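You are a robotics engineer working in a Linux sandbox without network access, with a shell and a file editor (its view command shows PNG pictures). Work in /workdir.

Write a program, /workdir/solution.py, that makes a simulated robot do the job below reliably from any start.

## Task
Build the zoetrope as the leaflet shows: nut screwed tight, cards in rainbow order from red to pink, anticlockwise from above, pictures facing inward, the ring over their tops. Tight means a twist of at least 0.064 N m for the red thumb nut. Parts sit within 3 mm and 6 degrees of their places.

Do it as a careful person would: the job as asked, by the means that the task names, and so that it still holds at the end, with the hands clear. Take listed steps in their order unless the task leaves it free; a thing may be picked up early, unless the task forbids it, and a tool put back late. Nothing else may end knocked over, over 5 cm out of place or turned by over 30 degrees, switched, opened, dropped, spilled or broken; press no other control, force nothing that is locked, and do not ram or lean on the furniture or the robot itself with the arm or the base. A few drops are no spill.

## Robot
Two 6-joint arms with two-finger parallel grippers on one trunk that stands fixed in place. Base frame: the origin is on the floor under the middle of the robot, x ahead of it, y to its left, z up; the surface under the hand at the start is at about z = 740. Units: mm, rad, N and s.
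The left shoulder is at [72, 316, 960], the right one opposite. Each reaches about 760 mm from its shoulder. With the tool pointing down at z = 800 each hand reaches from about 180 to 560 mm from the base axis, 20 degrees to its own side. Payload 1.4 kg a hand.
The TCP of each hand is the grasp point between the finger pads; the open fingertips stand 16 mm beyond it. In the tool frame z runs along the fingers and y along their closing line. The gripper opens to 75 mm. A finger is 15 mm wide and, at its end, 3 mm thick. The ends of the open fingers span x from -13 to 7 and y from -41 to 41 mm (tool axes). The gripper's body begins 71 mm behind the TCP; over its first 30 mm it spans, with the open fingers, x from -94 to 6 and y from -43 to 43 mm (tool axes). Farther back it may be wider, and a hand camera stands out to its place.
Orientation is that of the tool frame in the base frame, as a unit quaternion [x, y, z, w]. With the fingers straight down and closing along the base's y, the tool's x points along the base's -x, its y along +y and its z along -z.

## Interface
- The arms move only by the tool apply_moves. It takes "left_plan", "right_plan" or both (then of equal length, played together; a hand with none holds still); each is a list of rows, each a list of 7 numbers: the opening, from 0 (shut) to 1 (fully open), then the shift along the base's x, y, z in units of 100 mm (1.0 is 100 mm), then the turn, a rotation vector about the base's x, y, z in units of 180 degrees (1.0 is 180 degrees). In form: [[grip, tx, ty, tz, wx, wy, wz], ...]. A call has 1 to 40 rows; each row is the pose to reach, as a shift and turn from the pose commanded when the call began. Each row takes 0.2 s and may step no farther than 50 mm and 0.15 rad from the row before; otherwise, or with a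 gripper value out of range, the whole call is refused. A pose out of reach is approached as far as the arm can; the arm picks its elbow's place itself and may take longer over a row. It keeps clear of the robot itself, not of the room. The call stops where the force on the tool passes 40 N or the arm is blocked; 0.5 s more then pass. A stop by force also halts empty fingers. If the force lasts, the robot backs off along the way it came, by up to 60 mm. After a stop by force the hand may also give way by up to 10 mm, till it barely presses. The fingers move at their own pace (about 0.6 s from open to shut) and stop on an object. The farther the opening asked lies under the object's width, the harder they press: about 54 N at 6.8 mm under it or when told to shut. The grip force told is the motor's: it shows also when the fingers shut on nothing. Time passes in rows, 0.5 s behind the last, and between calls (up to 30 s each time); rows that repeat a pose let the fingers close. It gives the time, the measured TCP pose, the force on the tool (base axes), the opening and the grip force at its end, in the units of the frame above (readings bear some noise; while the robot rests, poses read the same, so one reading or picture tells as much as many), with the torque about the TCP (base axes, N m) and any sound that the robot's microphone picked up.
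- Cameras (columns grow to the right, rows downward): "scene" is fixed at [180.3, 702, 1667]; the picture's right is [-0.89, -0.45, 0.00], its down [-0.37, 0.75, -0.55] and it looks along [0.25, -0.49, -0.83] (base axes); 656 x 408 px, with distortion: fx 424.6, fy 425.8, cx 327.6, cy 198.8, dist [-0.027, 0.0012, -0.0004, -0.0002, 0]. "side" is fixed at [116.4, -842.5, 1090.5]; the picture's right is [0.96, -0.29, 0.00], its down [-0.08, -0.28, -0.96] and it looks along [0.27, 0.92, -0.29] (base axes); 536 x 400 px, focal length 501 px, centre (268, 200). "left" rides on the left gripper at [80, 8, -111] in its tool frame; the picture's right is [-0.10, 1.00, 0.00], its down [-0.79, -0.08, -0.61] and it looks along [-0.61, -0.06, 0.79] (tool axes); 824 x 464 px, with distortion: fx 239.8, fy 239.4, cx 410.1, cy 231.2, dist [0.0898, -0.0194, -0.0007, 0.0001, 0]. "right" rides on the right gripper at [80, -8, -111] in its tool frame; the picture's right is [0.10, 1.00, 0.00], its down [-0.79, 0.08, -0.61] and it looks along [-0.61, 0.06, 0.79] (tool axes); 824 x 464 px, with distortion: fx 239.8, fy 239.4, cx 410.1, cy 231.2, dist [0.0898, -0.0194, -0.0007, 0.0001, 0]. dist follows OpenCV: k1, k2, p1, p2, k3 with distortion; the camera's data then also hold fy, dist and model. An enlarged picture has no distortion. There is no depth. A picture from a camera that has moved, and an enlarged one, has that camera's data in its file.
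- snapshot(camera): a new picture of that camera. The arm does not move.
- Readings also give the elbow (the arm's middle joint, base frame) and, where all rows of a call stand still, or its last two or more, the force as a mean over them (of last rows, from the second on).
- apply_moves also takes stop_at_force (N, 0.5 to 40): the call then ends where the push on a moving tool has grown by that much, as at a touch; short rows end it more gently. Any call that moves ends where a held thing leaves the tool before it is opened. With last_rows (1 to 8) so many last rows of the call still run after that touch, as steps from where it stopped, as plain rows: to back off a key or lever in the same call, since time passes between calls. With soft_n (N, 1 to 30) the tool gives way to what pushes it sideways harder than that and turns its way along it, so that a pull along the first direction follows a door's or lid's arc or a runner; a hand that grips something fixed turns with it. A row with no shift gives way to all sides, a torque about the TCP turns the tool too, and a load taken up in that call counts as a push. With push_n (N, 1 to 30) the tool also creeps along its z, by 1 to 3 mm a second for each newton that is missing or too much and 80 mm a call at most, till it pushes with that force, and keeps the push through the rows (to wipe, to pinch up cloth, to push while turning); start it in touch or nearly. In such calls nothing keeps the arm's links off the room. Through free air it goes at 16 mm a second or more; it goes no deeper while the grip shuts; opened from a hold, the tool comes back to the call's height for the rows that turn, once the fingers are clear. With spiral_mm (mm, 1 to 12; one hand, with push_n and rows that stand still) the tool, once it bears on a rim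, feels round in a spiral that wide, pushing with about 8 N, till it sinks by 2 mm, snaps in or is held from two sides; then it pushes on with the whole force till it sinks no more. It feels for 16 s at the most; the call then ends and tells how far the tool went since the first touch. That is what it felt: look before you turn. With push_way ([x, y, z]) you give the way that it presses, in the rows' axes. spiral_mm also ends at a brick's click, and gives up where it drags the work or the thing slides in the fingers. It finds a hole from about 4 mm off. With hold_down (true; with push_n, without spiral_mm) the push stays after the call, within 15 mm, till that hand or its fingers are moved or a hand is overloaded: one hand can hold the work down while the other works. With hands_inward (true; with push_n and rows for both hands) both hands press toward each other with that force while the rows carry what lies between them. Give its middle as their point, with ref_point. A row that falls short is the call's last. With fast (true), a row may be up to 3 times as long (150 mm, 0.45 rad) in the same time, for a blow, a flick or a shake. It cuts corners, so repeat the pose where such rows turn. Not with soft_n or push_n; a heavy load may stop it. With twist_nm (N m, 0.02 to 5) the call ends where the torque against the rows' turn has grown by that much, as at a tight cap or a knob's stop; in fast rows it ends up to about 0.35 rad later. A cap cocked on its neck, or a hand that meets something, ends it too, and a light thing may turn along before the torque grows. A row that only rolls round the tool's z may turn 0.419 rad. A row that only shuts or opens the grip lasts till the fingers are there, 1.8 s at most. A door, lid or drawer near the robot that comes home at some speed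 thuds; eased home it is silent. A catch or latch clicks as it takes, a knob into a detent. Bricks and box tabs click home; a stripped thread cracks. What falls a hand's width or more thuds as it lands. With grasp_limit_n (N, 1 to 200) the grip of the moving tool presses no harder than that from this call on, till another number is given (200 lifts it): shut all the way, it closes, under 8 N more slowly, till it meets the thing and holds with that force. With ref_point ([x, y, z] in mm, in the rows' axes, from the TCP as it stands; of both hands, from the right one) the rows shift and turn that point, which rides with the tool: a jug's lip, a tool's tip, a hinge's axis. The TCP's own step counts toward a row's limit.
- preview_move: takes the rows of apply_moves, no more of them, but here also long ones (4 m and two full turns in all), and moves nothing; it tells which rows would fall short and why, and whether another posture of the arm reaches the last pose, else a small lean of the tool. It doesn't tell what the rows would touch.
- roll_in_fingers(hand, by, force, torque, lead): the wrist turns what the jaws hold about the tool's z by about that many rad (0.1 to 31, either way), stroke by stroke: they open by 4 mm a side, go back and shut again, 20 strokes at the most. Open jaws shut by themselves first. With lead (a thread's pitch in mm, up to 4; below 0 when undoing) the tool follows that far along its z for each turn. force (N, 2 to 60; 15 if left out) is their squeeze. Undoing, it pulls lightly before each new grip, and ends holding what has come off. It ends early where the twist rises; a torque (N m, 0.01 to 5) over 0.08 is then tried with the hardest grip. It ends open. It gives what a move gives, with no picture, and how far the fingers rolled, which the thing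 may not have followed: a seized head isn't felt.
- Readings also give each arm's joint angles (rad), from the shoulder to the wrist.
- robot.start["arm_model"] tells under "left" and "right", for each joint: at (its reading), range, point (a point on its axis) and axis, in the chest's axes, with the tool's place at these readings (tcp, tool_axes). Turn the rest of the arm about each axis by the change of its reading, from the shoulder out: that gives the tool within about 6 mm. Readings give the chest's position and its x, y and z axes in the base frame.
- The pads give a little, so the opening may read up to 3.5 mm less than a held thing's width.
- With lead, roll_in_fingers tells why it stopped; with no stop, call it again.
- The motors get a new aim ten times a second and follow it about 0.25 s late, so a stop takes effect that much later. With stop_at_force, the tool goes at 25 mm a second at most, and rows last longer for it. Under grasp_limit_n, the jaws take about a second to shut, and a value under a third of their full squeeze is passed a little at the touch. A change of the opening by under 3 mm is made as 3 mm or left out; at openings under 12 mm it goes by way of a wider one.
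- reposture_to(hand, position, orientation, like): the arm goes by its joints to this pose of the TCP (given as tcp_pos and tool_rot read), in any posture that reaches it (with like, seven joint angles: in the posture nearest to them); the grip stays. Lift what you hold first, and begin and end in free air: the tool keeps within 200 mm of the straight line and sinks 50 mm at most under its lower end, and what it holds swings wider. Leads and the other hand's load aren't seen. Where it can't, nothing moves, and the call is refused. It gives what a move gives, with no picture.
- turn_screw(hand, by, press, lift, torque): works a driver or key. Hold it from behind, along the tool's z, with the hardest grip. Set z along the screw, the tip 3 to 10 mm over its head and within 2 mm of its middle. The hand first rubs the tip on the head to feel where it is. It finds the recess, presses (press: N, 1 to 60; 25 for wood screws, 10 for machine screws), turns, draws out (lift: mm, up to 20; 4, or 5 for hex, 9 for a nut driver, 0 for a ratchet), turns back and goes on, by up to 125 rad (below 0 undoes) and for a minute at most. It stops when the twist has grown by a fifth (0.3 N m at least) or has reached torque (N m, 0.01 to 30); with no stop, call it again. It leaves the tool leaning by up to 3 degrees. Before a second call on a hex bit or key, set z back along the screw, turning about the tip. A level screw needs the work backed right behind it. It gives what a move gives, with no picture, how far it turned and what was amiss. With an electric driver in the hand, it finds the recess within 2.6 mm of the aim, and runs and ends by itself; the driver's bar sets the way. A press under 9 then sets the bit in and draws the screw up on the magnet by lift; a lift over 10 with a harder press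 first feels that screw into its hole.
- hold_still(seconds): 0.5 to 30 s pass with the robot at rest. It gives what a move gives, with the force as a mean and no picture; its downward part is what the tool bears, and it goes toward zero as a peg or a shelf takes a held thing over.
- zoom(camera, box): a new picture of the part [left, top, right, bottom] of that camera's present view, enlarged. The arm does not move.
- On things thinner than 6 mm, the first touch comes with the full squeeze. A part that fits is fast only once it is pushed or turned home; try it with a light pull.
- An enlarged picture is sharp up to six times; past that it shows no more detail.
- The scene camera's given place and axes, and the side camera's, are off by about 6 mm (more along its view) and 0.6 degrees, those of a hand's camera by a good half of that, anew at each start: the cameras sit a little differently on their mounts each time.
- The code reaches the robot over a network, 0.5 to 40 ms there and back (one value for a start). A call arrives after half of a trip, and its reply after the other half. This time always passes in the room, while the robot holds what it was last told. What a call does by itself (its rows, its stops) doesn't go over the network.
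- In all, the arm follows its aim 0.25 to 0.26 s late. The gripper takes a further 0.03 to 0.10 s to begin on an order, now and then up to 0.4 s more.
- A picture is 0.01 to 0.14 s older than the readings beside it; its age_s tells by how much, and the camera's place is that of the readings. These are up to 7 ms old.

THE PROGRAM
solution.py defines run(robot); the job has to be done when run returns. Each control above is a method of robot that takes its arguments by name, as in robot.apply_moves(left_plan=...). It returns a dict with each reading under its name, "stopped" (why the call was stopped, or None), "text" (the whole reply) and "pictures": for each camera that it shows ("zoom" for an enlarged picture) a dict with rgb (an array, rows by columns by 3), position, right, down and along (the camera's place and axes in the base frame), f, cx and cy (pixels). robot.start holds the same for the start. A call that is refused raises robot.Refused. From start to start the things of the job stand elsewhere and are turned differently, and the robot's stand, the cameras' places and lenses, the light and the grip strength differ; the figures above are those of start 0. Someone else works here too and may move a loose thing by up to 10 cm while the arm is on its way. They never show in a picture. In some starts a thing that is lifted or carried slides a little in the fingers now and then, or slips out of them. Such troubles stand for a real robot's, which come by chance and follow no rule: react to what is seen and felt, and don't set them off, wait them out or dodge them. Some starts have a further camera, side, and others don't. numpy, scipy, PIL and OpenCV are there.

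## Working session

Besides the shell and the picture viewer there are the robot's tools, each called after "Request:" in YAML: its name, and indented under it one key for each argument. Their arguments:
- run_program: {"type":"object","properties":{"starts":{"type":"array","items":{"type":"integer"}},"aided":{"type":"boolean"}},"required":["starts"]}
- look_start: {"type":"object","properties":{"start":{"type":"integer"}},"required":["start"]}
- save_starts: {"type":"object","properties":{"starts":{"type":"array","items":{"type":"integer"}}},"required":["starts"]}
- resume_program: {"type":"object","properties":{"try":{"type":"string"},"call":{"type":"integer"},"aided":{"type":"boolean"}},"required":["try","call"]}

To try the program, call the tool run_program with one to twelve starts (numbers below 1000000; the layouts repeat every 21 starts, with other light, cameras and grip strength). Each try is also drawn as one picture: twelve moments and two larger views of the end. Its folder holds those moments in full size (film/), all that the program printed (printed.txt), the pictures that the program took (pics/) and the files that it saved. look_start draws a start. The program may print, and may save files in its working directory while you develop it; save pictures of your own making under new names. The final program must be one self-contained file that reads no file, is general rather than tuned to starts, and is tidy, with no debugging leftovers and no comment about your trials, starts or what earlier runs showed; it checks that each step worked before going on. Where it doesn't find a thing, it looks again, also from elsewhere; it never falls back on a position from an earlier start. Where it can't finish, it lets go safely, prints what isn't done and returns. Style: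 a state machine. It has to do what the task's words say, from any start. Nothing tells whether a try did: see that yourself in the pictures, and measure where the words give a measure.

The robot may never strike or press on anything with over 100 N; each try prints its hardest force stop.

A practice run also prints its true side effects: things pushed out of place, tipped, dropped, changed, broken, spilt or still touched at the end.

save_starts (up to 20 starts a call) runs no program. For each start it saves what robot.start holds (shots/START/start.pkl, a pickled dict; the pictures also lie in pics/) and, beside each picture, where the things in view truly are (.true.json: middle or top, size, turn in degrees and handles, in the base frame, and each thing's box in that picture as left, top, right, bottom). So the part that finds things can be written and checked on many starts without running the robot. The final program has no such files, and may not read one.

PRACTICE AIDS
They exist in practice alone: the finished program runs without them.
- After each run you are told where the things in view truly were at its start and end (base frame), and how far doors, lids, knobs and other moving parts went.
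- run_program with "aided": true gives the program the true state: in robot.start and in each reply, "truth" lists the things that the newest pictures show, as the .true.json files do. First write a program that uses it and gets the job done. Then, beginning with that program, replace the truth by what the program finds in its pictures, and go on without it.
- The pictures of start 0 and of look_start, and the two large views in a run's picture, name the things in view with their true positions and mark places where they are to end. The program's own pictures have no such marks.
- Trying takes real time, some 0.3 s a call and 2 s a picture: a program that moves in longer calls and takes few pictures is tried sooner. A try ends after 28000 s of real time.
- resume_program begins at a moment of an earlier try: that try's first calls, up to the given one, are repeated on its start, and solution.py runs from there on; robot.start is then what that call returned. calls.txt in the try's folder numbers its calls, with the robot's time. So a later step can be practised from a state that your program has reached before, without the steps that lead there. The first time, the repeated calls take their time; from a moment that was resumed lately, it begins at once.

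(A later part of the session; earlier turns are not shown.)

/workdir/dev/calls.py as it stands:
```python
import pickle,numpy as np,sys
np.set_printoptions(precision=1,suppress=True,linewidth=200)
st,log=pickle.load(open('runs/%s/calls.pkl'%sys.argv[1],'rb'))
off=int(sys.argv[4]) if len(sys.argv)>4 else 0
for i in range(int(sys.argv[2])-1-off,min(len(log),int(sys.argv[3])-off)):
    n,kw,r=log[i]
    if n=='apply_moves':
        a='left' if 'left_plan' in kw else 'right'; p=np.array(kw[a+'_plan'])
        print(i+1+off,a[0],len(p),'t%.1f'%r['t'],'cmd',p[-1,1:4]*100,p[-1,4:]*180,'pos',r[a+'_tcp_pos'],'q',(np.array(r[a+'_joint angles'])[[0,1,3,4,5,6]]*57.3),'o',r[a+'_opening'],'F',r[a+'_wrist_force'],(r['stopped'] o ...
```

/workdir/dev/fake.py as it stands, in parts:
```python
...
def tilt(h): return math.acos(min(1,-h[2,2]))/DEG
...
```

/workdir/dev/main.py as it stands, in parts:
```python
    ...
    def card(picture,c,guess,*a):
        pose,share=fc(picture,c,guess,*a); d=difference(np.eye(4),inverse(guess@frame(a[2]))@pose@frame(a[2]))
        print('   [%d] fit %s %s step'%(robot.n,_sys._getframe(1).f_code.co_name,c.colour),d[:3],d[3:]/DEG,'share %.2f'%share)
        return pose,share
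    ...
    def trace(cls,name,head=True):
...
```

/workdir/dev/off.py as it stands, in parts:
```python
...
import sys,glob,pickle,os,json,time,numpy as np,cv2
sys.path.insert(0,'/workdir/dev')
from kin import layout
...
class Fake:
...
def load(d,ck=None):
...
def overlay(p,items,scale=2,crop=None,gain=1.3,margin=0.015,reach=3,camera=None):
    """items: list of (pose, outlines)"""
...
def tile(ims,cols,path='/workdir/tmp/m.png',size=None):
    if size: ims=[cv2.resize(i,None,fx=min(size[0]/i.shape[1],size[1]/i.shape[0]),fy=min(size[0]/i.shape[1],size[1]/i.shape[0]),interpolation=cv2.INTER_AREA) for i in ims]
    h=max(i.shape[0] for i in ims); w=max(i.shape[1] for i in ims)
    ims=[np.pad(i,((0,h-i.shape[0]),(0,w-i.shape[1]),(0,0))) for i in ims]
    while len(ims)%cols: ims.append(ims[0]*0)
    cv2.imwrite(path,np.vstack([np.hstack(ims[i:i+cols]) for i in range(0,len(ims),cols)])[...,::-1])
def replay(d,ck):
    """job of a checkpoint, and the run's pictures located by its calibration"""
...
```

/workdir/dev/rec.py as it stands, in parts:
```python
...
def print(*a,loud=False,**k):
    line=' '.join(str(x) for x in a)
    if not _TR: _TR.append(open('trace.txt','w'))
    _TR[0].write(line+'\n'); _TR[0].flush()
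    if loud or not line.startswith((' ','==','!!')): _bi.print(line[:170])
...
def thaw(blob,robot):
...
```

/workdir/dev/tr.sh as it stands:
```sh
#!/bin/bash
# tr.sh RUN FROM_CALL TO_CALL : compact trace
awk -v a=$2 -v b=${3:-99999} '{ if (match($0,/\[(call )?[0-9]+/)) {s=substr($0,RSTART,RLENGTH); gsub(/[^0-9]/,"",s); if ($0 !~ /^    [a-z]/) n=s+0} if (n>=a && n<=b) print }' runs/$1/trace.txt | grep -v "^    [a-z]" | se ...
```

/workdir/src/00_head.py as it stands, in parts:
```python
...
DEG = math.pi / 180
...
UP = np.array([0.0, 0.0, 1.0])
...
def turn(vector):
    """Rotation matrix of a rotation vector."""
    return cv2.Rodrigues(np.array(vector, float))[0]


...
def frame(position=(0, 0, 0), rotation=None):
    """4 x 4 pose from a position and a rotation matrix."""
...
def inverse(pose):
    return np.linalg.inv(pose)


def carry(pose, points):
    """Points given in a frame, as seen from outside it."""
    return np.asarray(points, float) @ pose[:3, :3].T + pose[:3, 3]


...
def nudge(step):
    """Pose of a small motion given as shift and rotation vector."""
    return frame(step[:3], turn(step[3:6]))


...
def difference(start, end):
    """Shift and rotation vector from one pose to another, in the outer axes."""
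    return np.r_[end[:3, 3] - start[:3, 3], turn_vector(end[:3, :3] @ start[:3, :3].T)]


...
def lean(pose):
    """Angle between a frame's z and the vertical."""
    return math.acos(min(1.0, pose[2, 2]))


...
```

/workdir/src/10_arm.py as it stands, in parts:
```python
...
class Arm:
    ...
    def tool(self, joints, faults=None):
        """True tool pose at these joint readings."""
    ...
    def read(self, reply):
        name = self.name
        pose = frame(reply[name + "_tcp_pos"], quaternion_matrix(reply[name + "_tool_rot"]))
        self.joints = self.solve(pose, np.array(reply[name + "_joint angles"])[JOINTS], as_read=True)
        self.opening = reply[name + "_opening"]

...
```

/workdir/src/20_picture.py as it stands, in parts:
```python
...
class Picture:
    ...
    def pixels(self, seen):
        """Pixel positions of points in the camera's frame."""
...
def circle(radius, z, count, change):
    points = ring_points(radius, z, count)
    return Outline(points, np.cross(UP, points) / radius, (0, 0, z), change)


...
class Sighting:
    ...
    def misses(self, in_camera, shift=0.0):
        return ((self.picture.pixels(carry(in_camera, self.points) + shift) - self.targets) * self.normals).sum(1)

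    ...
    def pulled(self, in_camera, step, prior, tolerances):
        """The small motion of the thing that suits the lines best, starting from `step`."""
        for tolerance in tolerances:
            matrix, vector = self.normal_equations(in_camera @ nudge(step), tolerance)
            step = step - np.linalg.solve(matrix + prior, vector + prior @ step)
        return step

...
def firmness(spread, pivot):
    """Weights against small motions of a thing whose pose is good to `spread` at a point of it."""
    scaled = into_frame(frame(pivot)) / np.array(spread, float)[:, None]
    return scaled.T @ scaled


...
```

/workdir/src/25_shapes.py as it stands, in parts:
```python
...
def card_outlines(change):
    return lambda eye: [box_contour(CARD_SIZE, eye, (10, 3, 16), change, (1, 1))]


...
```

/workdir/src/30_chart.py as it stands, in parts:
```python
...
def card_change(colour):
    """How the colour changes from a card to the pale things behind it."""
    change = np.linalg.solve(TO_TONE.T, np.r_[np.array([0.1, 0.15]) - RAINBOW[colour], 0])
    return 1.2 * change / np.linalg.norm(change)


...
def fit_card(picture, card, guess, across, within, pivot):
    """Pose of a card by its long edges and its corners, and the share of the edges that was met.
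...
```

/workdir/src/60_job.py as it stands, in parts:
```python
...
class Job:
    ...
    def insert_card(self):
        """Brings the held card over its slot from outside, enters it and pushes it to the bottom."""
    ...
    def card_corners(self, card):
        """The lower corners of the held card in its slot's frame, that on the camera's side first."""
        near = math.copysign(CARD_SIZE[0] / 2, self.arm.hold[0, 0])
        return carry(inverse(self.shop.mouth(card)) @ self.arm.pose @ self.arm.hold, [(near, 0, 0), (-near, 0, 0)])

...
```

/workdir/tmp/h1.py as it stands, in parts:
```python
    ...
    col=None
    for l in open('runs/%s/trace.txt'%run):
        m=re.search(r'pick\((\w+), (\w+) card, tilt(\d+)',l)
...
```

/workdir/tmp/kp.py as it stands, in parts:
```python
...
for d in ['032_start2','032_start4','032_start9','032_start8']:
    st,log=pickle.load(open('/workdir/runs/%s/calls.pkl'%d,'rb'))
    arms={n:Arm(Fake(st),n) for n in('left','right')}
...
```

```bash
cd /workdir; cat > tmp/t1.py <<'E'
import sys; sys.path.insert(0,'/workdir/dev')
from off import *
job,pics,log=replay('040_start0',612)
arm=job.arm; card=arm.load; ims=[]
for n in (604,610,625):
    p=pics[n]; p.screens=[]
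    pivot=(card.kind.floor+6)*UP
    for a in (0,-8,8,-16,16):
        guess=p.tool@arm.hold@frame(pivot,turn((0,a*DEG,0)))@frame(-pivot)
        pose,share=fit_card(p,card,guess,(0.4,0.01,0.003),(3,3,0.05),pivot)
        d=difference(np.eye(4),inverse(p.tool@arm.hold@frame(pivot))@pose@frame(pivot))
        sg=card_corners(p,pose,card_change(card.colour))
        print(n,a,d[:3],d[3:]/DEG,'%.2f'%share,len(sg.points),sg.misses(inverse(p.pose)@pose))
        if a in(0,-8,8) and n!=604: ims.append(overlay(p,[(pose,card_outlines(card_change(card.colour)))],1.5,40,margin=0.005))
tile(ims,6)
E
python3 tmp/t1.py
```

```text
604 0 [-0.03 -0.06 -0.01] [0.16 0.05 0.25] 0.93 3 [ 0.04 -0.   14.6 ]
604 -8 [ 2.44 -0.25 -0.5 ] [ 0.19 -5.81 -0.26] 0.52 2 [ 0.01 -0.02]
604 8 [-0.02  0.08 -0.  ] [0.94 7.98 0.11] 0.75 2 [-19.45  17.38]
604 -16 [ 0.26  0.02 -0.23] [ -0.03 -16.07  -0.17] 0.58 2 [43.06 -0.  ]
604 16 [ 0.21  0.19 -0.27] [ 2.21 16.01 -0.35] 0.70 2 [-38.46  15.48]
610 0 [ 1.36 -0.19  0.5 ] [ 0.74  1.93 -0.27] 0.37 2 [0.   0.03]
610 -8 [-0.37  0.08  0.35] [ 0.5  -7.92 -0.17] 0.45 2 [36.27 -0.02]
610 8 [-1.65  0.06  0.57] [ 0.44  9.25 -0.25] 1.00 3 [-0.23 -0.02 14.09]
610 -16 [-1.42 -0.08  1.3 ] [  0.58 -15.62   0.08] 0.48 2 [68.02  0.03]
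610 16 [ 0.7  -0.24 -0.67] [ 0.94 16.03 -0.08] 0.74 2 [-30.99   0.05]
625 0 [ 2.3  -0.27 -1.18] [ 0.72  0.84 -0.23] 0.42 3 [31.71 -0.    9.96]
625 -8 [ 2.48 -0.21 -2.23] [ 0.65 -8.44 -0.05] 0.50 2 [20.98 -0.05]
625 8 [ 0.69 -0.12 -0.15] [ 0.52  5.77 -0.2 ] 1.00 3 [ 0.23  0.04 21.69]
625 -16 [ 1.41 -0.12 -1.26] [  0.55 -16.36   0.21] 0.50 2 [53.22 -0.03]
625 16 [-2.15  0.41  1.05] [ 1.85 15.31 -0.26] 0.76 2 [-1.25 38.22]
```

```bash
cd /workdir; cat > tmp/t2.py <<'E'
import sys; sys.path.insert(0,'/workdir/dev')
from off import *
job,pics,log=replay('040_start0',612)
arm=job.arm; card=arm.load; ims=[]
for n,a in ((588,0),(604,0),(610,8),(625,8)):
    p=pics[n]; p.screens=[]
    pivot=(card.kind.floor+6)*UP
    guess=p.tool@arm.hold@frame(pivot,turn((0,a*DEG,0)))@frame(-pivot)
    pose,share=fit_card(p,card,guess,(0.4,0.01,0.003),(3,3,0.05),pivot)
    sg=card_corners(p,pose,card_change(card.colour))
    im=np.clip(p.image*1.8,0,255).astype(np.uint8); im=cv2.resize(im,None,fx=2,fy=2,interpolation=cv2.INTER_CUBIC)
    for u in sg.targets: cv2.circle(im,tuple((u*2).round().astype(int)),4,(255,0,255),1)
    px=p.pixels(carry(inverse(p.pose)@pose,[(x,0,z) for x in(-23,23) for z in(0,85)]))
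    for u in px: cv2.circle(im,tuple((u*2).round().astype(int)),2,(0,255,0),-1)
    c=int(px[:,0].mean()*2); ims.append(im[:,c-130:c+130]); print(p.opening)
tile(ims,4)
E
python3 tmp/t2.py
```

```text
2.4
2.4
2.4
2.4
```

View /workdir/tmp/m.png

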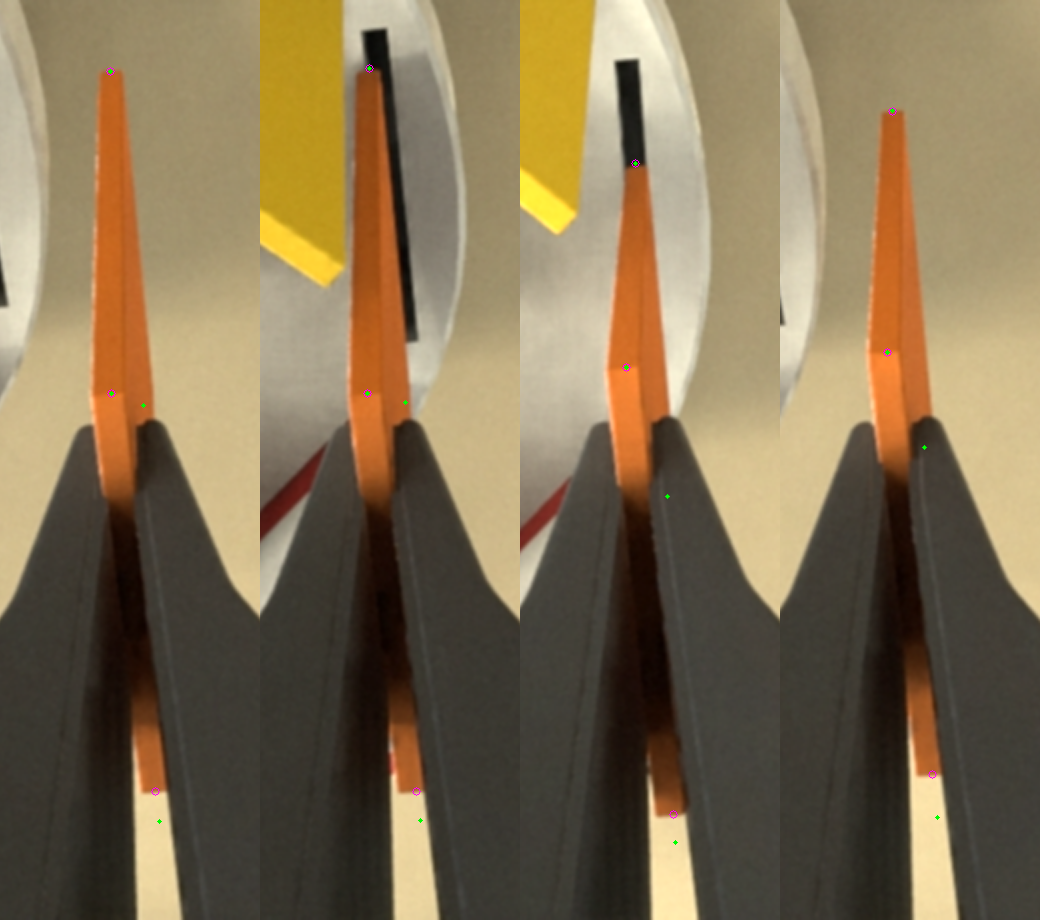

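```bash
cd /workdir; cat > tmp/t3.py <<'E'
import sys,re; sys.path.insert(0,'/workdir/dev')
from off import *
out=[]
for s in (0,3,4,7):
    run='040_start%d'%s; tr=open('runs/%s/trace.txt'%run).read()
    cks=[int(x) for x in re.findall(r'checkpoint (\d+) t=\d+ next: insert_card',tr)][:8]
    job,pics,log=replay(run,cks[0]); st=pickle.load(open('runs/%s/calls.pkl'%run,'rb'))[0]
    for ck in cks:
        j=thaw(open('runs/%s/ck_%04d.pkl'%(run,ck),'rb').read(),Fake(st))
        arm=[a for a in j.shop.arms if a.load][0]; card=arm.load; pivot=(card.kind.floor+6)*UP
        for n in (ck,ck+2):
            p=pics[n]; p.screens=[]; guess=p.tool@arm.hold
            pose,share=fit_card(p,card,guess,(0.4,0.01,0.003),(3,3,0.05),pivot)
            sg=card_corners(p,pose,card_change(card.colour)); ic=inverse(p.pose)@pose
            st2=sg.pulled(ic,np.zeros(6),firmness((300,1e-3,300,1e-5,5,1e-5),pivot),(60,60,60,30,30))
            h=inverse(p.tool)@pose; h2=h@nudge(st2)
            f=lambda h:np.r_[carry(h,pivot)[[0,2]],math.atan2(h[0,2],-h[2,2])/DEG]
            print(s,n,arm.name[0],card.colour,'%.2f'%share,sg.misses(ic).round(1),'hold',f(h).round(1),'exact',f(h2).round(1))
    del pics
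E
python3 tmp/t3.py
```

```text
0 344 l blue 0.95 [-0. -0.  0.] hold [-2.6  8.9  0.4] exact [-2.6  8.9  0.4]Traceback (most recent call last):
  File "/workdir/tmp/t3.py", line 12, in <module>
    p=pics[n]; p.screens=[]; guess=p.tool@arm.hold
      ~~~~^^^
KeyError: 346
```

```bash
cd /workdir; sed -i 's/for n in (ck,ck+2):/for n in (ck,min(k for k in pics if k>ck)):/' tmp/t3.py; python3 tmp/t3.py | sed -e 's/  */ /g' | cut -c1-110
```

```text
0 344 l blue 0.95 [-0. -0. 0.] hold [-2.6 8.9 0.4] exact [-2.6 8.9 0.4]
0 347 l blue 0.97 [-0. 0. -0.] hold [-2.5 8.8 0.4] exact [-2.5 8.7 0.4]
0 379 l teal 0.90 [ 0. 0. -0.] hold [-0.3 9.4 -0.2] exact [-0.3 9.4 -0.2]
0 382 l teal 1.00 [-0.1 -0. 0. ] hold [-1. 10.2 -0.2] exact [-1. 10.1 -0.2]
0 412 l green 0.88 [ 0.1 -0. 0. ] hold [ 0.3 13.2 -0.1] exact [ 0.2 13.2 -0.1]
0 414 l green 1.00 [-0.1 -0. 0. ] hold [ 0.3 15.6 0.5] exact [ 0.3 15.6 0.4]
0 446 l yellow 0.82 [ -0.1 -39.7] hold [-0.4 11.9 -1.4] exact [-4. 9.2 -5.4]
0 448 l yellow 0.64 [ -0.1 -34.1] hold [-0.5 11.9 -1.3] exact [-3.6 9.6 -4.8]
0 479 l purple 0.86 [36.8 0. -0. ] hold [ -2.2 9.7 -11.4] exact [-9.7 18.8 -7.2]
0 481 l purple 0.97 [0. 0. 0.] hold [ -2.4 9.9 -11.3] exact [ -2.4 9.9 -11.3]
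0 519 l pink 1.00 [-0. 0. 0.] hold [-2. 10.8 0.2] exact [-2. 10.8 0.2]
0 521 l pink 0.89 [ 0. 0. -0.] hold [-1.7 10.4 0.2] exact [-1.7 10.4 0.2]
0 557 l red 1.00 [-0. -0. 0.] hold [-1.5 12.1 -0.3] exact [-1.5 12.1 -0.3]
0 559 l red 0.92 [0. 0. 0.] hold [-1.7 12.5 -0.1] exact [-1.7 12.5 -0. ]
0 586 l orange 0.97 [-0. -0. 14.5] hold [-3.5 9. 0.8] exact [-7.4 17.1 -0.3]
0 588 l orange 1.00 [-0. -0. 15.2] hold [-3.6 9. 1.3] exact [-7.6 17.4 0.1]
3 333 l blue 0.89 [0.1 0. 0. ] hold [-0.1 8.7 -1.2] exact [-0.1 8.7 -1.1]
3 336 l blue 0.97 [-0. 0. 0.] hold [-0.8 9.4 -0.3] exact [-0.7 9.4 -0.3]
3 369 l teal 0.88 [-0. 0. -0.] hold [-1. 12.8 -0.2] exact [-1. 12.8 -0.2]
3 371 l teal 1.00 [-0. 0. 0.] hold [-1.4 13.2 -0.1] exact [-1.3 13.2 -0.1]
3 403 l green 0.91 [0. 0. 0.] hold [-1.5 10.7 0. ] exact [-1.6 10.7 0. ]
3 405 l green 1.00 [-0. 0. 0.] hold [-1.8 11. 0.2] exact [-1.8 11. 0.2]
3 445 l yellow 1.00 [0. 0. 0.] hold [ -0.6 11.8 -11.3] exact [ -0.6 11.8 -11.3]
3 447 l yellow 1.00 [-0. -0. 0.] hold [ -1.1 12.4 -11.1] exact [ -1.1 12.4 -11.1]
3 475 l purple 0.95 [-0. -0. 0.] hold [-2.4 13.3 -0.6] exact [-2.4 13.3 -0.6]
3 478 l purple 0.95 [0. 0. 0.] hold [-2.5 13.4 -0.3] exact [-2.5 13.4 -0.3]
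3 508 l pink 0.97 [ 0. -0. 0.] hold [-0.3 10.2 -0.3] exact [-0.3 10.2 -0.3]
3 510 l pink 0.95 [-0.1 0. 0. ] hold [-0.7 10.7 -0.1] exact [-0.7 10.7 -0.1]
3 544 l red 0.97 [-0. -0. -0.] hold [ -0.2 11.1 -11.7] exact [ -0.2 11.1 -11.7]
3 546 l red 0.97 [-0. -0. -0.] hold [ -0.6 11.6 -11.6] exact [ -0.6 11.5 -11.6]
3 599 l orange 1.00 [-0. -0. -0.] hold [ -1.9 15.5 -11.9] exact [ -1.9 15.5 -11.9]
3 601 l orange 0.94 [-0. -0. 0.] hold [ -2.4 16.1 -11.6] exact [ -2.4 16.1 -11.6]
4 299 l blue 0.76 [51.1 -0. -0. ] hold [ -0.7 11. -11.5] exact [-12.2 24.2 -5.5]
4 301 l blue 0.97 [-0. 0. -0.] hold [ -0.4 10.5 -11.8] exact [ -0.4 10.5 -11.8]
4 330 l teal 0.95 [-0. -0. 0.] hold [-1.6 10.1 -0.1] exact [-1.6 10.1 -0.1]
4 332 l teal 1.00 [-0.1 0.1 0. ] hold [-2.1 10.7 0.2] exact [-2.1 10.6 0.2]
4 366 l green 0.70 [ 0. -0.] hold [ -0.2 11.8 -23.7] exact [ -0.2 11.8 -23.7]
4 369 l green 1.00 [-0. 0. -0.] hold [ -1.9 13.9 -23.3] exact [ -1.9 13.9 -23.3]
4 396 l yellow 0.97 [ 0. -0. 0.] hold [-0.8 9.5 0.1] exact [-0.8 9.6 0.1]
4 399 l yellow 0.71 [-0. 0. 0.] hold [-0.7 9.4 0.2] exact [-0.7 9.4 0.2]
4 439 l purple 1.00 [-0. 0. 0.] hold [-1.4 9.8 -0.4] exact [-1.4 9.8 -0.4]
4 441 l purple 1.00 [-0. -0. 0.] hold [-1.7 10.2 -0.2] exact [-1.7 10.2 -0.2]
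4 471 l pink 0.97 [-0. 0. 0.] hold [-2.1 10.7 -0.4] exact [-2.1 10.7 -0.4]
4 473 l pink 1.00 [-0.1 -0. -0. ] hold [-2.4 11.1 -0.1] exact [-2.4 11. -0.1]
4 498 l red 1.00 [-0. -0. 0.] hold [-0.8 10.1 -0.2] exact [-0.8 10.1 -0.2]
4 501 l red 0.87 [-0.1 -0. -0. ] hold [-0.9 10.2 -0.1] exact [-0.9 10.2 -0.1]
4 530 l orange 0.97 [0. 0. 0.] hold [-1.9 9.7 -0.1] exact [-1.9 9.7 -0.1]
4 532 l orange 0.86 [-0. 0. -0.] hold [-2.1 9.8 -0. ] exact [-2.1 9.8 -0. ]
7 345 l blue 0.95 [ 0. -0. 0.] hold [ 0.6 11.9 -0.3] exact [ 0.6 11.9 -0.3]
7 348 l blue 0.97 [-0. -0. 0.] hold [ 0.8 11.5 -0.4] exact [ 0.8 11.5 -0.4]
7 376 l teal 0.83 [-0. 0. -0.] hold [ -1.1 12.2 -23.6] exact [ -1.1 12.2 -23.6]
7 378 l teal 1.00 [-0. 0. -0.] hold [ -1.3 12.4 -23.5] exact [ -1.3 12.4 -23.5]
7 417 l green 0.91 [-0. 0. -0.] hold [-1. 10.4 -0. ] exact [-1. 10.4 -0. ]
7 419 l green 1.00 [-0. 0. 0.] hold [-1.2 10.7 0. ] exact [-1.2 10.7 0. ]
7 462 l yellow 0.74 [49.5 0. -0. ] hold [ -1.2 10.8 -11.8] exact [-11.5 23.4 -6.1]
7 464 l yellow 0.97 [-0.1 -0. -0. ] hold [ -1.1 10.7 -11.9] exact [ -1.1 10.6 -11.9]
7 501 l purple 1.00 [ 0. 0. -0.] hold [-3.1 11.9 -0.4] exact [-3.1 11.9 -0.4]
7 503 l purple 1.00 [-0. -0. 0.] hold [-3.3 12.2 -0.3] exact [-3.3 12.2 -0.3]
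7 534 l pink 1.00 [-0. 0. -0.] hold [-1.9 8.8 -0.5] exact [-1.9 8.8 -0.5]
7 537 l pink 0.81 [ 0. -0. 0.] hold [-2.1 9.1 -0.3] exact [-2.1 9.1 -0.3]
7 571 l red 0.95 [0. 0. 0.] hold [-0.5 10.1 -0.4] exact [-0.5 10.1 -0.4]
7 574 l red 0.89 [ 0.1 0. -0. ] hold [-0.8 10.4 -0.4] exact [-0.8 10.4 -0.3]
7 605 l orange 1.00 [ 0. -0. -0.] hold [-1.9 10. -0.7] exact [-1.9 10. -0.7]
7 608 l orange 0.97 [-0. 0. -0.] hold [-2.2 10.3 -0.4] exact [-2.2 10.3 -0.4]
```

```bash
cd /workdir; dev/tr.sh 040_start0 567 587 | cut -c1-150; python3 dev/calls.py 040_start0 574 587 | cut -c1-200; grep -E "standing_card" runs/040_start*/trace.txt | sed -e 's/runs.040_start//; s/.trace.txt: *//; s/fit standing_card//; s/  */ /g' | awk '{print}' | cut -c1-80 | awk 'NR%1==0' | sort -t'[' -k3 | head -0
```

```text
 [567] look turntable [0.64 -1.64 1.67] [-0.1 0.05 -0.] 1.00 at [366.69 85.46 793.67]
 [567] slots 1.00 at [367.03 85.82 792.56] yaw -25.3
 [567] card_corners -> [-22.45 0.91 -9.47 23.54 0.78 -8.58] lag [-0.55 -1. 0.29]
 [567] enter_slot -> True lag [-0.55 -1. 0.29]
 [568] card_corners -> [-22.72 0.4 -17.96 23.28 0.27 -17.53] lag [-0.67 -0.2 2.24]
== checkpoint 571 t=752 next: check_part (cpu 1)
 [572] look turntable [-0.87 -2.04 2.41] [-0.05 0.14 -0.] 0.91 at [365.37 84.35 794.41]
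 [572] slots 1.00 at [365.57 85.02 793.13] yaw -25.7
 [573] standing_card red [0.27 -0.01 -0.64] [1.63 0.19 0.04] 1.00
 [573] take_in -> True lag [-1.06 -0.68 -3.39]
== checkpoint 573 t=752 next: take_card (cpu 0)
 [573 t=752] pick(left orange card tilt0 lean0)
 [575] look rack [4.62 0.4 4.6] [0.02 0.03 0.23] 1.00 at [526.15 453.07 744.6]
 [576] standing_card orange [-0.75 -0.23 0.18] [-1.83 -0.01 -1.16] 0.76
 [586] look_at_load orange [-2.51 -0.53 0.98] [-0.31 0.88 0.] 1.00
== checkpoint 586 t=770 next: insert_card (cpu 1)
574 l 33 t759.2 cmd [101.2 364.2 -54. ] [   2.1    0.8 -147.6] pos [531.0, 420.2, 863.0] q [ -9.1  52.5  55.2  71.6  90.2 -89.9] o 28.6 F [-0.1, -0.4, 0.6] 
577 l 2 t760.5 cmd [-1.3  4.7  5.6] [ 0.1  0.3 -1.2] pos [529.5, 424.9, 866.1] q [ -9.6  52.5  54.5  72.7  90.2 -91.8] o 20.7 F [5.4, 0.9, 0.3] 
578 l 6 t762.3 cmd [ -0.1  -0.  -33.5] [ 0.1 -0.2  0.2] pos [529.0, 424.3, 834.9] q [ -9.5  53.5  60.   66.3  90.5 -91.7] o 20.7 F [-5.0, -1.3, 0.2] 
579 l 1 t763.1 cmd [ 0.4  0.6 -2.3] [-0.1 -0.3  0.2] pos [530.0, 425.8, 832.5] q [ -9.7  53.4  60.6  65.2  90.2 -91.6] o 20.7 F [7.4, 0.5, -0.5] 
580 l 1 t763.8 cmd [-0.6 -0.9  0.1] [ 0.1  0.3 -0.1] pos [530.7, 424.7, 831.8] q [ -9.5  53.6  60.4  65.3  90.6 -91.4] o 20.7 F [-4.9, -0.9, 0.2] 
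581 l 1 t764.6 cmd [-1.3  0.2  0.8] [-0.3  0.2  0. ] pos [528.8, 425.2, 831.6] q [ -9.6  53.6  60.5  65.6  90.5 -91.5] o 20.7 F [-1.7, -1.0, -0.1] 
582 l 2 t765.5 cmd [ 3. -0.  1.] [-0.2 -0.2  0. ] pos [531.2, 425.2, 833.1] q [ -9.7  53.8  59.6  65.9  90.1 -91.5] o 20.7 F [-5.3, -0.1, -0.2] 
583 l 1 t767.1 cmd [0. 0. 0.] [0. 0. 0.] pos [531.6, 424.8, 832.5] q [ -9.6  54.1  59.4  66.   90.1 -91.5] o 2.4 F [2.7, 0.3, 0.8] 
584 l 1 t767.8 cmd [0. 0. 0.] [0. 0. 0.] pos [531.6, 424.8, 832.5] q [ -9.6  54.1  59.4  66.   90.1 -91.5] o 2.4 F [3.4, 1.0, 1.2] 
585 l 9 t770.2 cmd [ 0.4  0.4 25.1] [ 0.2  0.  -0.1] pos [531.6, 426.2, 856.8] q [ -9.8  53.4  55.   71.3  90.1 -91.5] o 2.4 F [-5.0, -1.3, -1.5] 
587 l 23 t775.6 cmd [ -81.6 -296.2   52.2] [-7.9 -1.2 13.4] pos [449.2, 129.2, 911.1] q [ 25.5  38.   68.7  68.   84.5 -42.8] o 2.4 F [2.7, -2.1, 1.6] 
```

```bash
cd /workdir; cat > tmp/t4.py <<'E'
import sys,re; sys.path.insert(0,'/workdir/dev')
from off import *
rows=[]
for s in (0,3,4,7):
    run='040_start%d'%s; tr=open('runs/%s/trace.txt'%run).read()
    for m in re.finditer(r'pick\((\w+) (\w+) card tilt(\d+) lean(\d+)\)(.*?)next: insert_card',tr,re.S):
        body=m.group(5); num=lambda t:np.array([float(x) for x in t.split()])
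        rk=re.findall(r'look rack step \[(.*?)\].*?at \[(.*?)\]',body); sc=re.findall(r'standing_card \w+ step \[(.*?)\] \[(.*?)\] share (\S+)',body); ld=re.findall(r'look_at_load \w+ step \[(.*?)\]',body)
        print(s,m.group(2),m.group(3),m.group(4),'rack step',num(rk[-1][0]),'z %.1f'%(num(rk[-1][1])[2]-740),'card',num(sc[-1][0]),sc[-1][2],'load',num(ld[-1]))
        rows.append((num(rk[-1][1])[2]-740,num(sc[-1][0])[2],num(ld[-1])[2]))
r=np.array(rows); print(r.mean(0),r.std(0),np.corrcoef(r[:,0]+r[:,1],r[:,2])[0,1],np.corrcoef(r[:,0],r[:,2])[0,1],np.polyfit(r[:,0]+r[:,1],r[:,2],1))
E
python3 tmp/t4.py | sed -e 's/  */ /g'
```

```text
0 blue 0 0 rack step [ 1.62 -1.66 -0.98] z -1.0 card [ 0.25 0.73 -0.46] 0.90 load [ 1.65 -0.21 1.06]
0 teal 0 0 rack step [ 1.69 -2.04 -2.58] z -2.6 card [ 0.1 0.57 -0.21] 0.96 load [-0.72 -0.17 0.65]
0 green 0 3 rack step [-1.98 1.14 2.25] z 2.2 card [ 0.28 0.15 -2.53] 0.92 load [ 1.24 -0.02 -3.16]
0 yellow 0 0 rack step [ 0.5 -0.02 -1.15] z -1.1 card [-1.53 1.04 -0.65] 1.00 load [-0.7 -2.42 -1.5 ]
0 purple 12 0 rack step [ 3.54 -0.66 -2.22] z -2.2 card [-0.49 0.58 0.33] 0.84 load [ 1.16 -0.2 1.76]
0 pink 0 0 rack step [-1.77 -0.75 -2.06] z -2.1 card [0.3 0.49 0.59] 0.84 load [ 1. -0.22 -0.83]
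0 red 0 0 rack step [0.21 0.99 1.54] z 1.5 card [-0.23 -0.31 -2.89] 0.96 load [ 0.46 -0.16 -2.04]
0 orange 0 0 rack step [4.62 0.4 4.6 ] z 4.6 card [-0.75 -0.23 0.18] 0.76 load [-2.51 -0.53 0.98]
3 blue 0 0 rack step [ 0.19 -1.27 0.38] z 0.4 card [ 1.56 -0.39 -1.62] 0.86 load [-0.14 0.04 0.36]
3 teal 0 0 rack step [ 2.19 -0.39 3.06] z 3.1 card [-1.3 0.47 -1.78] 0.82 load [-0.05 -0.28 -2.84]
3 green 0 0 rack step [-1.55 0.43 1.01] z 1.0 card [ 0.5 0.2 -1.83] 1.00 load [-0.56 -0.19 -0.72]
3 yellow 12 0 rack step [-0.94 -0.59 1.47] z 1.5 card [ 1.08 0.31 -0.66] 1.00 load [ 0.01 -0.13 -0.6 ]
3 purple 0 0 rack step [-3.22 -0.35 2.6 ] z 2.6 card [2.09 0.39 0.32] 0.80 load [ 1.36 0.05 -3.16]
3 pink 0 0 rack step [-1.06 -0.42 1.38] z 1.4 card [ 2.52 -0.42 -1.15] 0.85 load [-0.76 0.09 -0.18]
3 red 12 0 rack step [ 2.93 0.39 -0.27] z -0.3 card [-0.68 -0.35 -0.07] 0.92 load [-0.55 0.07 -0.05]
3 orange 12 0 rack step [0.31 0.07 2.17] z 2.2 card [ 1.41 -0.19 0.39] 0.90 load [ 1.2 0.13 -2.87]
4 blue 12 0 rack step [ 2.21 -1.29 -0.18] z -0.2 card [-0.12 0.19 0.41] 0.98 load [-0.05 -0.06 0.21]
4 teal 0 3 rack step [-0.79 0.46 -0.13] z -0.1 card [-0.14 -0.43 -0.16] 0.96 load [ 0.57 0.01 -0.07]
4 green 24 3 rack step [ 0.63 -0.07 1. ] z 1.0 card [-1.5 -0.06 0.57] 0.84 load [-0.03 0.15 0.12]
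4 yellow 0 0 rack step [-1.9 -0.21 0.76] z 0.8 card [ 0.25 0.03 -0.04] 0.98 load [-0.24 -0.03 0.48]
4 purple 0 3 rack step [ 0.24 -0.54 1.62] z 1.6 card [ 0.08 0.11 -1.59] 1.00 load [-0.42 -0.07 0.18]
4 pink 0 0 rack step [ 1.82 -0.94 1.65] z 1.6 card [-1.16 0.37 -1.15] 0.79 load [-1.06 -0.04 -0.73]
4 red 0 0 rack step [-2.39 0.7 0.27] z 0.3 card [-0.28 0.06 -0.01] 0.90 load [-0.19 -0.02 -0.12]
4 orange 0 3 rack step [-0.32 -0.18 2.78] z 2.8 card [ 2.09 -0.35 -1.89] 0.98 load [ 0.96 -0.01 0.31]
7 blue 0 0 rack step [0.52 0.4 0.66] z 0.7 card [ 1.1 -0.07 -1.26] 0.86 load [-1.58 0.16 -1.82]
7 teal 24 3 rack step [-0.74 -0.18 1.46] z 1.5 card [-0.38 0.44 -1.01] 0.84 load [-0.24 -0.26 0.55]
7 green 0 3 rack step [-0.08 0.22 0.79] z 0.8 card [-0.42 -0.07 -2.12] 1.00 load [ 0. -0.3 -0.38]
7 yellow 12 0 rack step [ 0.31 -1.11 -0.01] z -0.0 card [ 1.4 -0.29 -0.97] 0.88 load [0.33 0.14 0.48]
7 purple 0 3 rack step [ 0.74 -0.37 3.39] z 3.4 card [-2.99 -0.16 -1.7 ] 1.00 load [-2.07 -0.17 -1.93]
7 pink 0 0 rack step [-3.17 -0.67 1.08] z 1.1 card [ 2.67 -0.15 -1.52] 0.92 load [0.87 0.19 1.14]
7 red 0 0 rack step [-0.14 -0.52 -0.42] z -0.4 card [ 0.06 -0.69 -0.17] 0.92 load [-0.54 0.19 -0.09]
7 orange 0 3 rack step [-0.79 0.09 2.44] z 2.4 card [ 3.36 -0.64 -2.67] 1.00 load [0.92 0.16 0.03]
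[ 0.89 -0.85 -0.46] [1.62 1. 1.29] -0.2605096402090784 -0.39098664017900125 [-0.22 -0.45]
```

```bash
cd /workdir; cat > tmp/t5.py <<'E'
import sys,re; sys.path.insert(0,'/workdir/dev')
from off import *
ims=[]
for s,cases in ((0,((446,446),(446,448),(479,479))),(4,((299,299),(366,366))),(7,((462,462),))):
    run='040_start%d'%s
    job,pics,log=replay(run,cases[0][0]); st=pickle.load(open('runs/%s/calls.pkl'%run,'rb'))[0]
    for ck,n in cases:
        j=thaw(open('runs/%s/ck_%04d.pkl'%(run,ck),'rb').read(),Fake(st))
        arm=[a for a in j.shop.arms if a.load][0]; card=arm.load; pivot=(card.kind.floor+6)*UP
        p=pics[n]; p.screens=[]; guess=p.tool@arm.hold
        pose,share=fit_card(p,card,guess,(0.4,0.01,0.003),(3,3,0.05),pivot)
        sg=card_corners(p,pose,card_change(card.colour))
        im=np.clip(p.image*1.6,0,255).astype(np.uint8); im=cv2.resize(im,None,fx=1.7,fy=1.7,interpolation=cv2.INTER_CUBIC)
        for u in sg.targets: cv2.circle(im,tuple((u*1.7).round().astype(int)),5,(255,0,255),1)
        px=p.pixels(carry(inverse(p.pose)@pose,[(x,0,z) for x in(-23,23) for z in(0,85)]))
        for u in px: cv2.circle(im,tuple((u*1.7).round().astype(int)),2,(0,255,0),-1)
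        c=int(px[:,0].mean()*1.7); ims.append(im[:,c-110:c+110]); print(p.opening)
tile(ims,6)
E
python3 tmp/t5.py
```

```text
2.7
2.7
2.0
2.7
2.1
2.6
```

View /workdir/tmp/m.png

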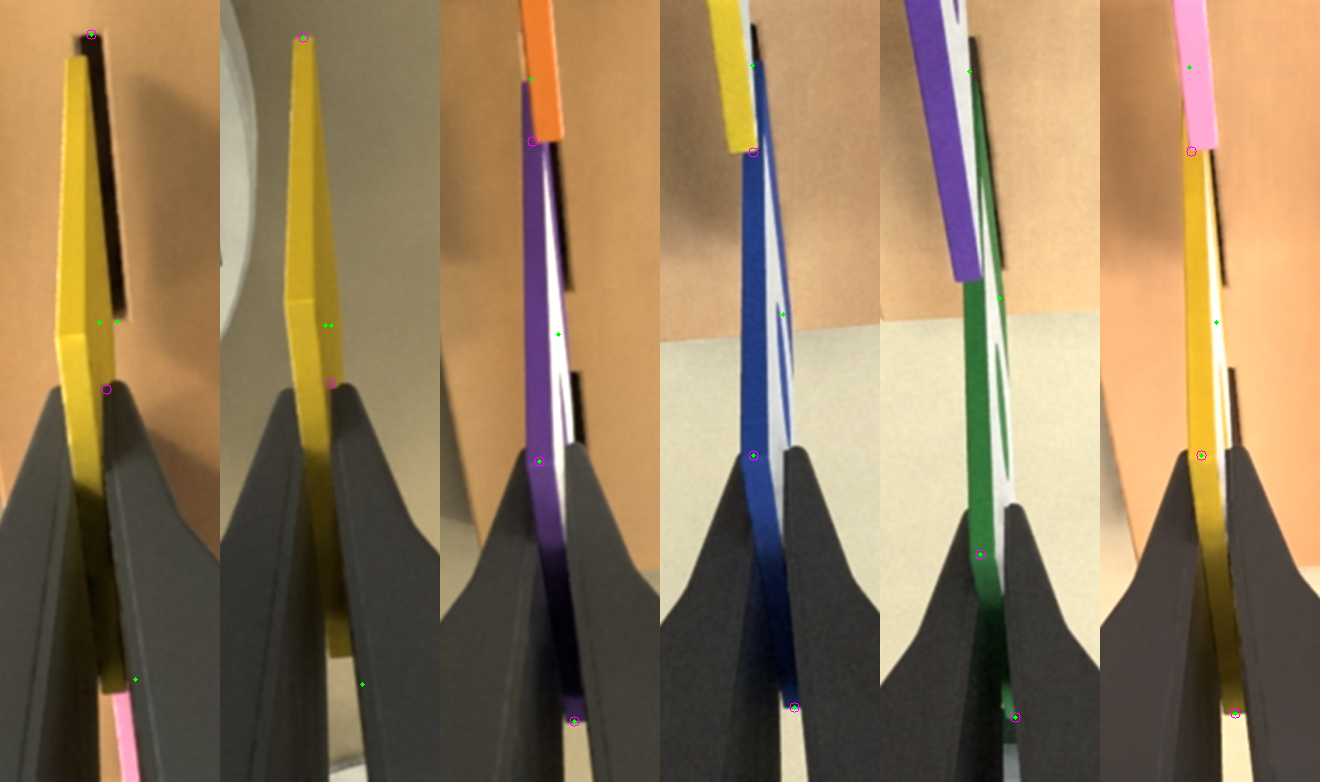

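```bash
cd /workdir; dev/tr.sh 040_start0 446 463 | grep -E "yellow|corners" | cut -c1-120; cat dev/ed.py; cp -r src src_v3
```

```text
 [446] look_at_load yellow [-0.7 -2.42 -1.5] [-0.23 -0.07 -0.07] 0.82
 [448] look_at_load yellow [1.24 0.5 -0.42] [1.55 -1.27 0.01] 0.64
 [450 t=621] aim_card(yellow card, 0)
 [452] look_at_load yellow [0.14 0.06 -0.04] [-0.03 -0.15 -0.01] 0.69
 [453] card_corners -> [20.32 -1.15 3.77 -25.22 -1.27 10.26] lag [-1.14 -0.39 0.19]
 [455] look_at_load yellow [0.02 0. -0.] [0.07 -0.02 -0.] 0.54
 [456] card_corners -> [19.19 -1.35 4.37 -26.34 -1.58 10.89] lag [0.42 0.13 0.77]
 [458] look_at_load yellow [0.01 -0.37 -0.] [-0.12 -0.02 0.01] 0.77
 [459] card_corners -> [20.12 0.05 3.04 -25.44 0.03 9.34] lag [0.83 -0.16 0.35]
 [459] card_corners -> [20.12 0.05 3.04 -25.44 0.03 9.34] lag [0.83 -0.16 0.35]
 [462] card_corners -> [23.23 -0.82 -11.2 -22.77 -0.46 -10.84] lag [0.03 0.45 -0.31]
 [463] card_corners -> [22.53 -1.86 -15.66 -23.46 -1.78 -15.14] lag [-0.07 1.17 4.56]
def sub(p,*pairs):
    p='/workdir/'+p
    s=open(p).read()
    for a,b in zip(pairs[::2],pairs[1::2]):
        assert s.count(a)==1,(p,a,s.count(a))
        s=s.replace(a,b)
    open(p,'w').write(s)
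def between(p,a,b,new):
    p='/workdir/'+p
    s=open(p).read(); assert s.count(a)==1,(a,s.count(a)); i=s.index(a); j=s.index(b,i+len(a)) if b else len(s)
    open(p,'w').write(s[:i]+new+s[j:])
```

```bash
cd /workdir; cat > tmp/t6.py <<'E'
import re,numpy as np
np.set_printoptions(precision=2,suppress=True,linewidth=170)
num=lambda t:np.array([float(x) for x in t.split()])
D=[];W=[]
for s in (0,3,4,7):
    tr=open('runs/040_start%d/trace.txt'%s).read()
    for m in re.finditer(r'next: insert_card(.*?)enter_slot',tr,re.S):
        ps=re.findall(r'look turntable step .*? at \[(.*?)\]\n.*?slots share (\S+) at \[(.*?)\] yaw (\S+)',m.group(1))
        b=np.array([num(a)-num(c) for a,sh,c,y in ps if float(sh)>0.5])
        if len(b)>3:
            D.append(b[0]-b[1:-1].mean(0)); W.append(np.diff(b[1:-1],axis=0))
            print(s,b[0],b[1:-1].mean(0),b[1:-1].std(0),b[-1])
print(np.sqrt((np.array(D)**2).mean(0)),np.sqrt((np.vstack(W)**2).mean(0)))
E
python3 tmp/t6.py | sed -e 's/  */ /g' | tail -14
```

```text
3 [-0.26 0.47 0.78] [-0.3 0.46 0.69] [0. 0. 0.01] [-0.14 0.25 0.45]
3 [-0.4 0.16 0.74] [-0.63 0.2 0.81] [0.07 0.03 0.07] [-0.25 0.01 0.4 ]
3 [-0.57 -0.16 0.75] [-0.47 -0.15 0.53] [0.06 0.01 0.04] [-0.72 -0.32 0.73]
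4 [-0.06 -0.04 0.24] [-0.08 -0.06 0.31] [0. 0.01 0.01] [-0.04 -0.02 0.23]
4 [0.01 0. 0.16] [0.04 0.01 0.05] [0.01 0. 0.02] [-0.05 0.02 0.14]
4 [-0.04 -0.1 -0.09] [ 0.34 -0.23 -0.59] [0.06 0.02 0.09] [ 0.23 -0.1 -0.46]
4 [ 0.03 -0.07 -0.32] [-0.06 0.11 0.1 ] [0.03 0. 0.02] [-0.1 0.2 0.32]
4 [-0.02 0.05 0.26] [-0.09 0.02 0.2 ] [0. 0.02 0.03] [-0.06 0.28 0.65]
7 [-0.01 -0.01 0.1 ] [-0.09 0.07 0.16] [0.06 0.05 0.07] [-0.13 0.11 0.21]
7 [-0.1 0.05 0.2 ] [-0.11 0.09 0.22] [0.01 0.03 0.02] [-0.08 0.02 0.18]
7 [-0.08 -0.02 0.13] [-0.03 -0.06 0.19] [0.01 0.01 0.04] [ 0. -0.1 0.27]
7 [0.03 0.07 0.45] [ 0.02 -0.03 0.13] [0. 0. 0.02] [-0.11 0.18 0.6 ]
7 [-0.02 0.42 0.54] [0.07 0.59 0.62] [0. 0.1 0.09] [0.01 0.3 0.51]
[0.11 0.09 0.18] [0.08 0.05 0.08]
```

```bash
cd /workdir; for s in 3 7; do echo == $s; sed -n '/next: fit_ring/,$p' runs/040_start$s/trace.txt | grep -E "ring_miss|hover|checkpoint|look nut" | sed -e 's/  */ /g; s/share//; s/fit //' | cut -c1-125 | awk '!/look nut/ || (n++%3==0)' | head -48; done
```

```text
== 3
== checkpoint 618 t=834 next: fit_ring (cpu 0)
 [630 t=859] hover(0.12, 144.9, [0 0])
 [632] look nut step [-0.44 -1.34 2.13] [ 0.04 -0.05 0. ]  0.73 at [369.3 31.5 846.63]
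 [641] hover -> None lag [ 0.93 -0.19 -0.3 ]
 [643] look nut step [ 0.09 -0.23 2.01] [0.04 0.01 0. ]  0.80 at [368.67 31.5 846.51]
 [644] ring_miss ring step [ 0.01 -0.05 0.06] [ 0.04 -0.04 0. ]  0.87 at [368.73 31.57 874.65]
 [644] ring_miss nut step [-0.51 -3.21 -0. ] [-0. -0. 0.]  0.67 at [366.66 28.94 850.45]
 [644] ring_miss -> [2.07 2.63 3.94] lag [ 1.38 -0.2 0.41]
 [647] ring_miss ring step [ 0.25 -0.02 0.15] [ 0.01 -0.03 0. ]  0.88 at [368.08 30.28 872.89]
 [647] ring_miss nut step [-0.09 -0.55 -0. ] [ 0. -0. -0.]  0.81 at [368.08 29.85 848.69]
 [647] ring_miss -> [-0. 0.43 1. ] lag [ 2.39 1.04 -1.59]
== checkpoint 650 t=871 next: check_part (cpu 2)
 [652] ring_miss ring step [ 1.1 1.69 -7.49] [ 0.15 -0.66 -0. ]  0.91 at [369.52 31.93 864.4 ]
 [652] ring_miss nut step [0.94 3.78 0. ] [ 0. -0. 0.]  0.88 at [371.11 33.46 842.91]
 [652] ring_miss -> [-1.59 -1.53 -6.7 ] lag [ 0.92 0.77 -0.58]
== checkpoint 652 t=871 next: lift_ring (cpu 0)
== checkpoint 663 t=891 next: fit_ring (cpu 0)
 [664 t=892] hover(-0.72, 144.9, [0 0])
 [666] look nut step [-1.43 4.92 1.22] [-0.12 -0.06 -0. ]  0.73 at [370.69 33.89 845.72]
 [675] hover -> None lag [ 0.82 -0.75 0.58]
 [677] look nut step [-1.23 -1.07 0.67] [-0.06 -0. -0. ]  0.73 at [371.3 33.35 845.17]
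 [678] ring_miss ring step [-0.01 0.02 -0.09] [-0.04 0.02 0. ]  0.96 at [372.74 34.12 870.8 ]
 [678] ring_miss nut step [-1.07 -0.3 -0. ] [0. 0. 0.]  0.75 at [370.22 33.62 846.6 ]
 [678] ring_miss -> [2.53 0.5 1.43] lag [ 0.93 -0.52 1.39]
 [681] ring_miss ring step [-0.06 -0.18 0.18] [0.01 0. 0. ]  0.99 at [370.6 34.42 868.89]
 [681] ring_miss nut step [ 1.76 1.11 -0. ] [-0. 0. -0.]  0.80 at [371.4 32.35 844.69]
 [681] ring_miss -> [-0.8 2.07 -2.04] lag [ 1.46 0.44 -0.78]
 [684] ring_miss ring step [-0.21 -0.36 0.18] [ 0.04 0.1 -0. ]  0.96 at [371.62 31.58 869.81]
 [684] ring_miss nut step [-0.68 -0.11 -0. ] [-0. 0. -0.]  0.75 at [369.48 32.26 845.61]
 [684] ring_miss -> [ 2.15 -0.69 1.11] lag [ 1.82 -0.19 0.18]
 [686] look nut step [-0.75 -0.39 1.94] [-0.06 -0.04 -0. ]  0.73 at [369.29 32.05 846.44]
 [687] ring_miss ring step [-0.55 -0.87 -0.09] [-0.02 0.06 0. ]  1.00 at [369.02 33. 868.5 ]
 [687] ring_miss nut step [ 1.42 0.82 -0. ] [-0. 0. -0.]  0.84 at [370.93 32.07 844.3 ]
 [687] ring_miss -> [-1.91 0.93 -2.14] lag [ 1.97 0.69 -0.9 ]
== checkpoint 691 t=908 next: check_part (cpu 2)
 [693] ring_miss ring step [ 1.68 1.17 -4.56] [ 0.34 -0.33 0. ]  0.98 at [370.96 33.25 866.08]
 [693] ring_miss nut step [1.71 1.01 0. ] [-0. 0. -0.]  0.86 at [373.43 33.85 841.88]
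 [693] ring_miss -> [-2.47 -0.6 -2.59] lag [ 0.52 0.53 -1.06]
== checkpoint 693 t=908 next: lift_ring (cpu 0)
== checkpoint 701 t=915 next: fit_ring (cpu 0)
 [702 t=917] hover(-0.71, 144.9, [0 0])
 [709] look nut step [ 1.58 0.38 -1.42] [ 0.02 0.02 -0. ]  0.80 at [372.71 33.49 843.08]
 [723] look nut step [ 0.49 -0.86 -2.06] [ 0.04 0.1 -0. ]  0.80 at [372.48 32.8 842.44]
 [726] hover -> None lag [ 1.61 -0.85 0.29]
 [729] ring_miss ring step [-0.43 -0.2 -0.02] [-0.03 0.03 0. ]  0.99 at [372.48 32.46 870.54]
 [729] ring_miss nut step [-1.29 -0.22 -0. ] [0. 0. 0.]  0.75 at [369.91 32.91 846.34]
 [729] ring_miss -> [ 2.58 -0.45 2. ] lag [ 1.8 -0.62 1.29]
 [732] ring_miss ring step [-0.34 -0.18 0.09] [ 0.02 -0.01 0. ]  0.99 at [369.7 33.53 868.58]
== 7
== checkpoint 634 t=867 next: fit_ring (cpu 1)
 [646 t=890] hover(-0.23, 144.9, [0 0])
 [648] look nut step [0.07 0.6 3.81] [ 0.08 0.04 -0. ]  0.73 at [407.74 68.06 848.31]
 [663] look nut step [ 2.76 -0.42 1.88] [ 0.04 0.02 -0. ]  0.61 at [408.98 68.2 846.38]
 [669] hover -> None lag [-1.43 -0.02 0.53]
 [672] ring_miss ring step [ 0.13 0.02 -0.09] [-0.03 -0.06 0. ]  0.94 at [409.95 68.54 870.52]
 [672] ring_miss nut step [1.51 0.3 0. ] [0. 0. 0.]  0.84 at [409.94 68.47 846.32]
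 [672] ring_miss -> [0.01 0.07 1.96] lag [-1.97 -0.64 0.28]
== checkpoint 675 t=908 next: check_part (cpu 2)
 [676] look nut step [3. 0.06 1.32] [-0. 0. 0.]  0.72 at [408.43 68.49 845.82]
 [677] ring_miss ring step [-1.33 0.96 -0.34] [-0.05 0.29 -0. ]  0.98 at [410.13 70. 868.22]
 [677] ring_miss nut step [-1.66 -0.82 0. ] [0. 0. 0.]  0.83 at [409.94 69.55 844.02]
 [677] ring_miss -> [ 0.18 0.45 -1.8 ] lag [-0.46 0.45 1.11]
== checkpoint 677 t=908 next: finish (cpu 0)
```

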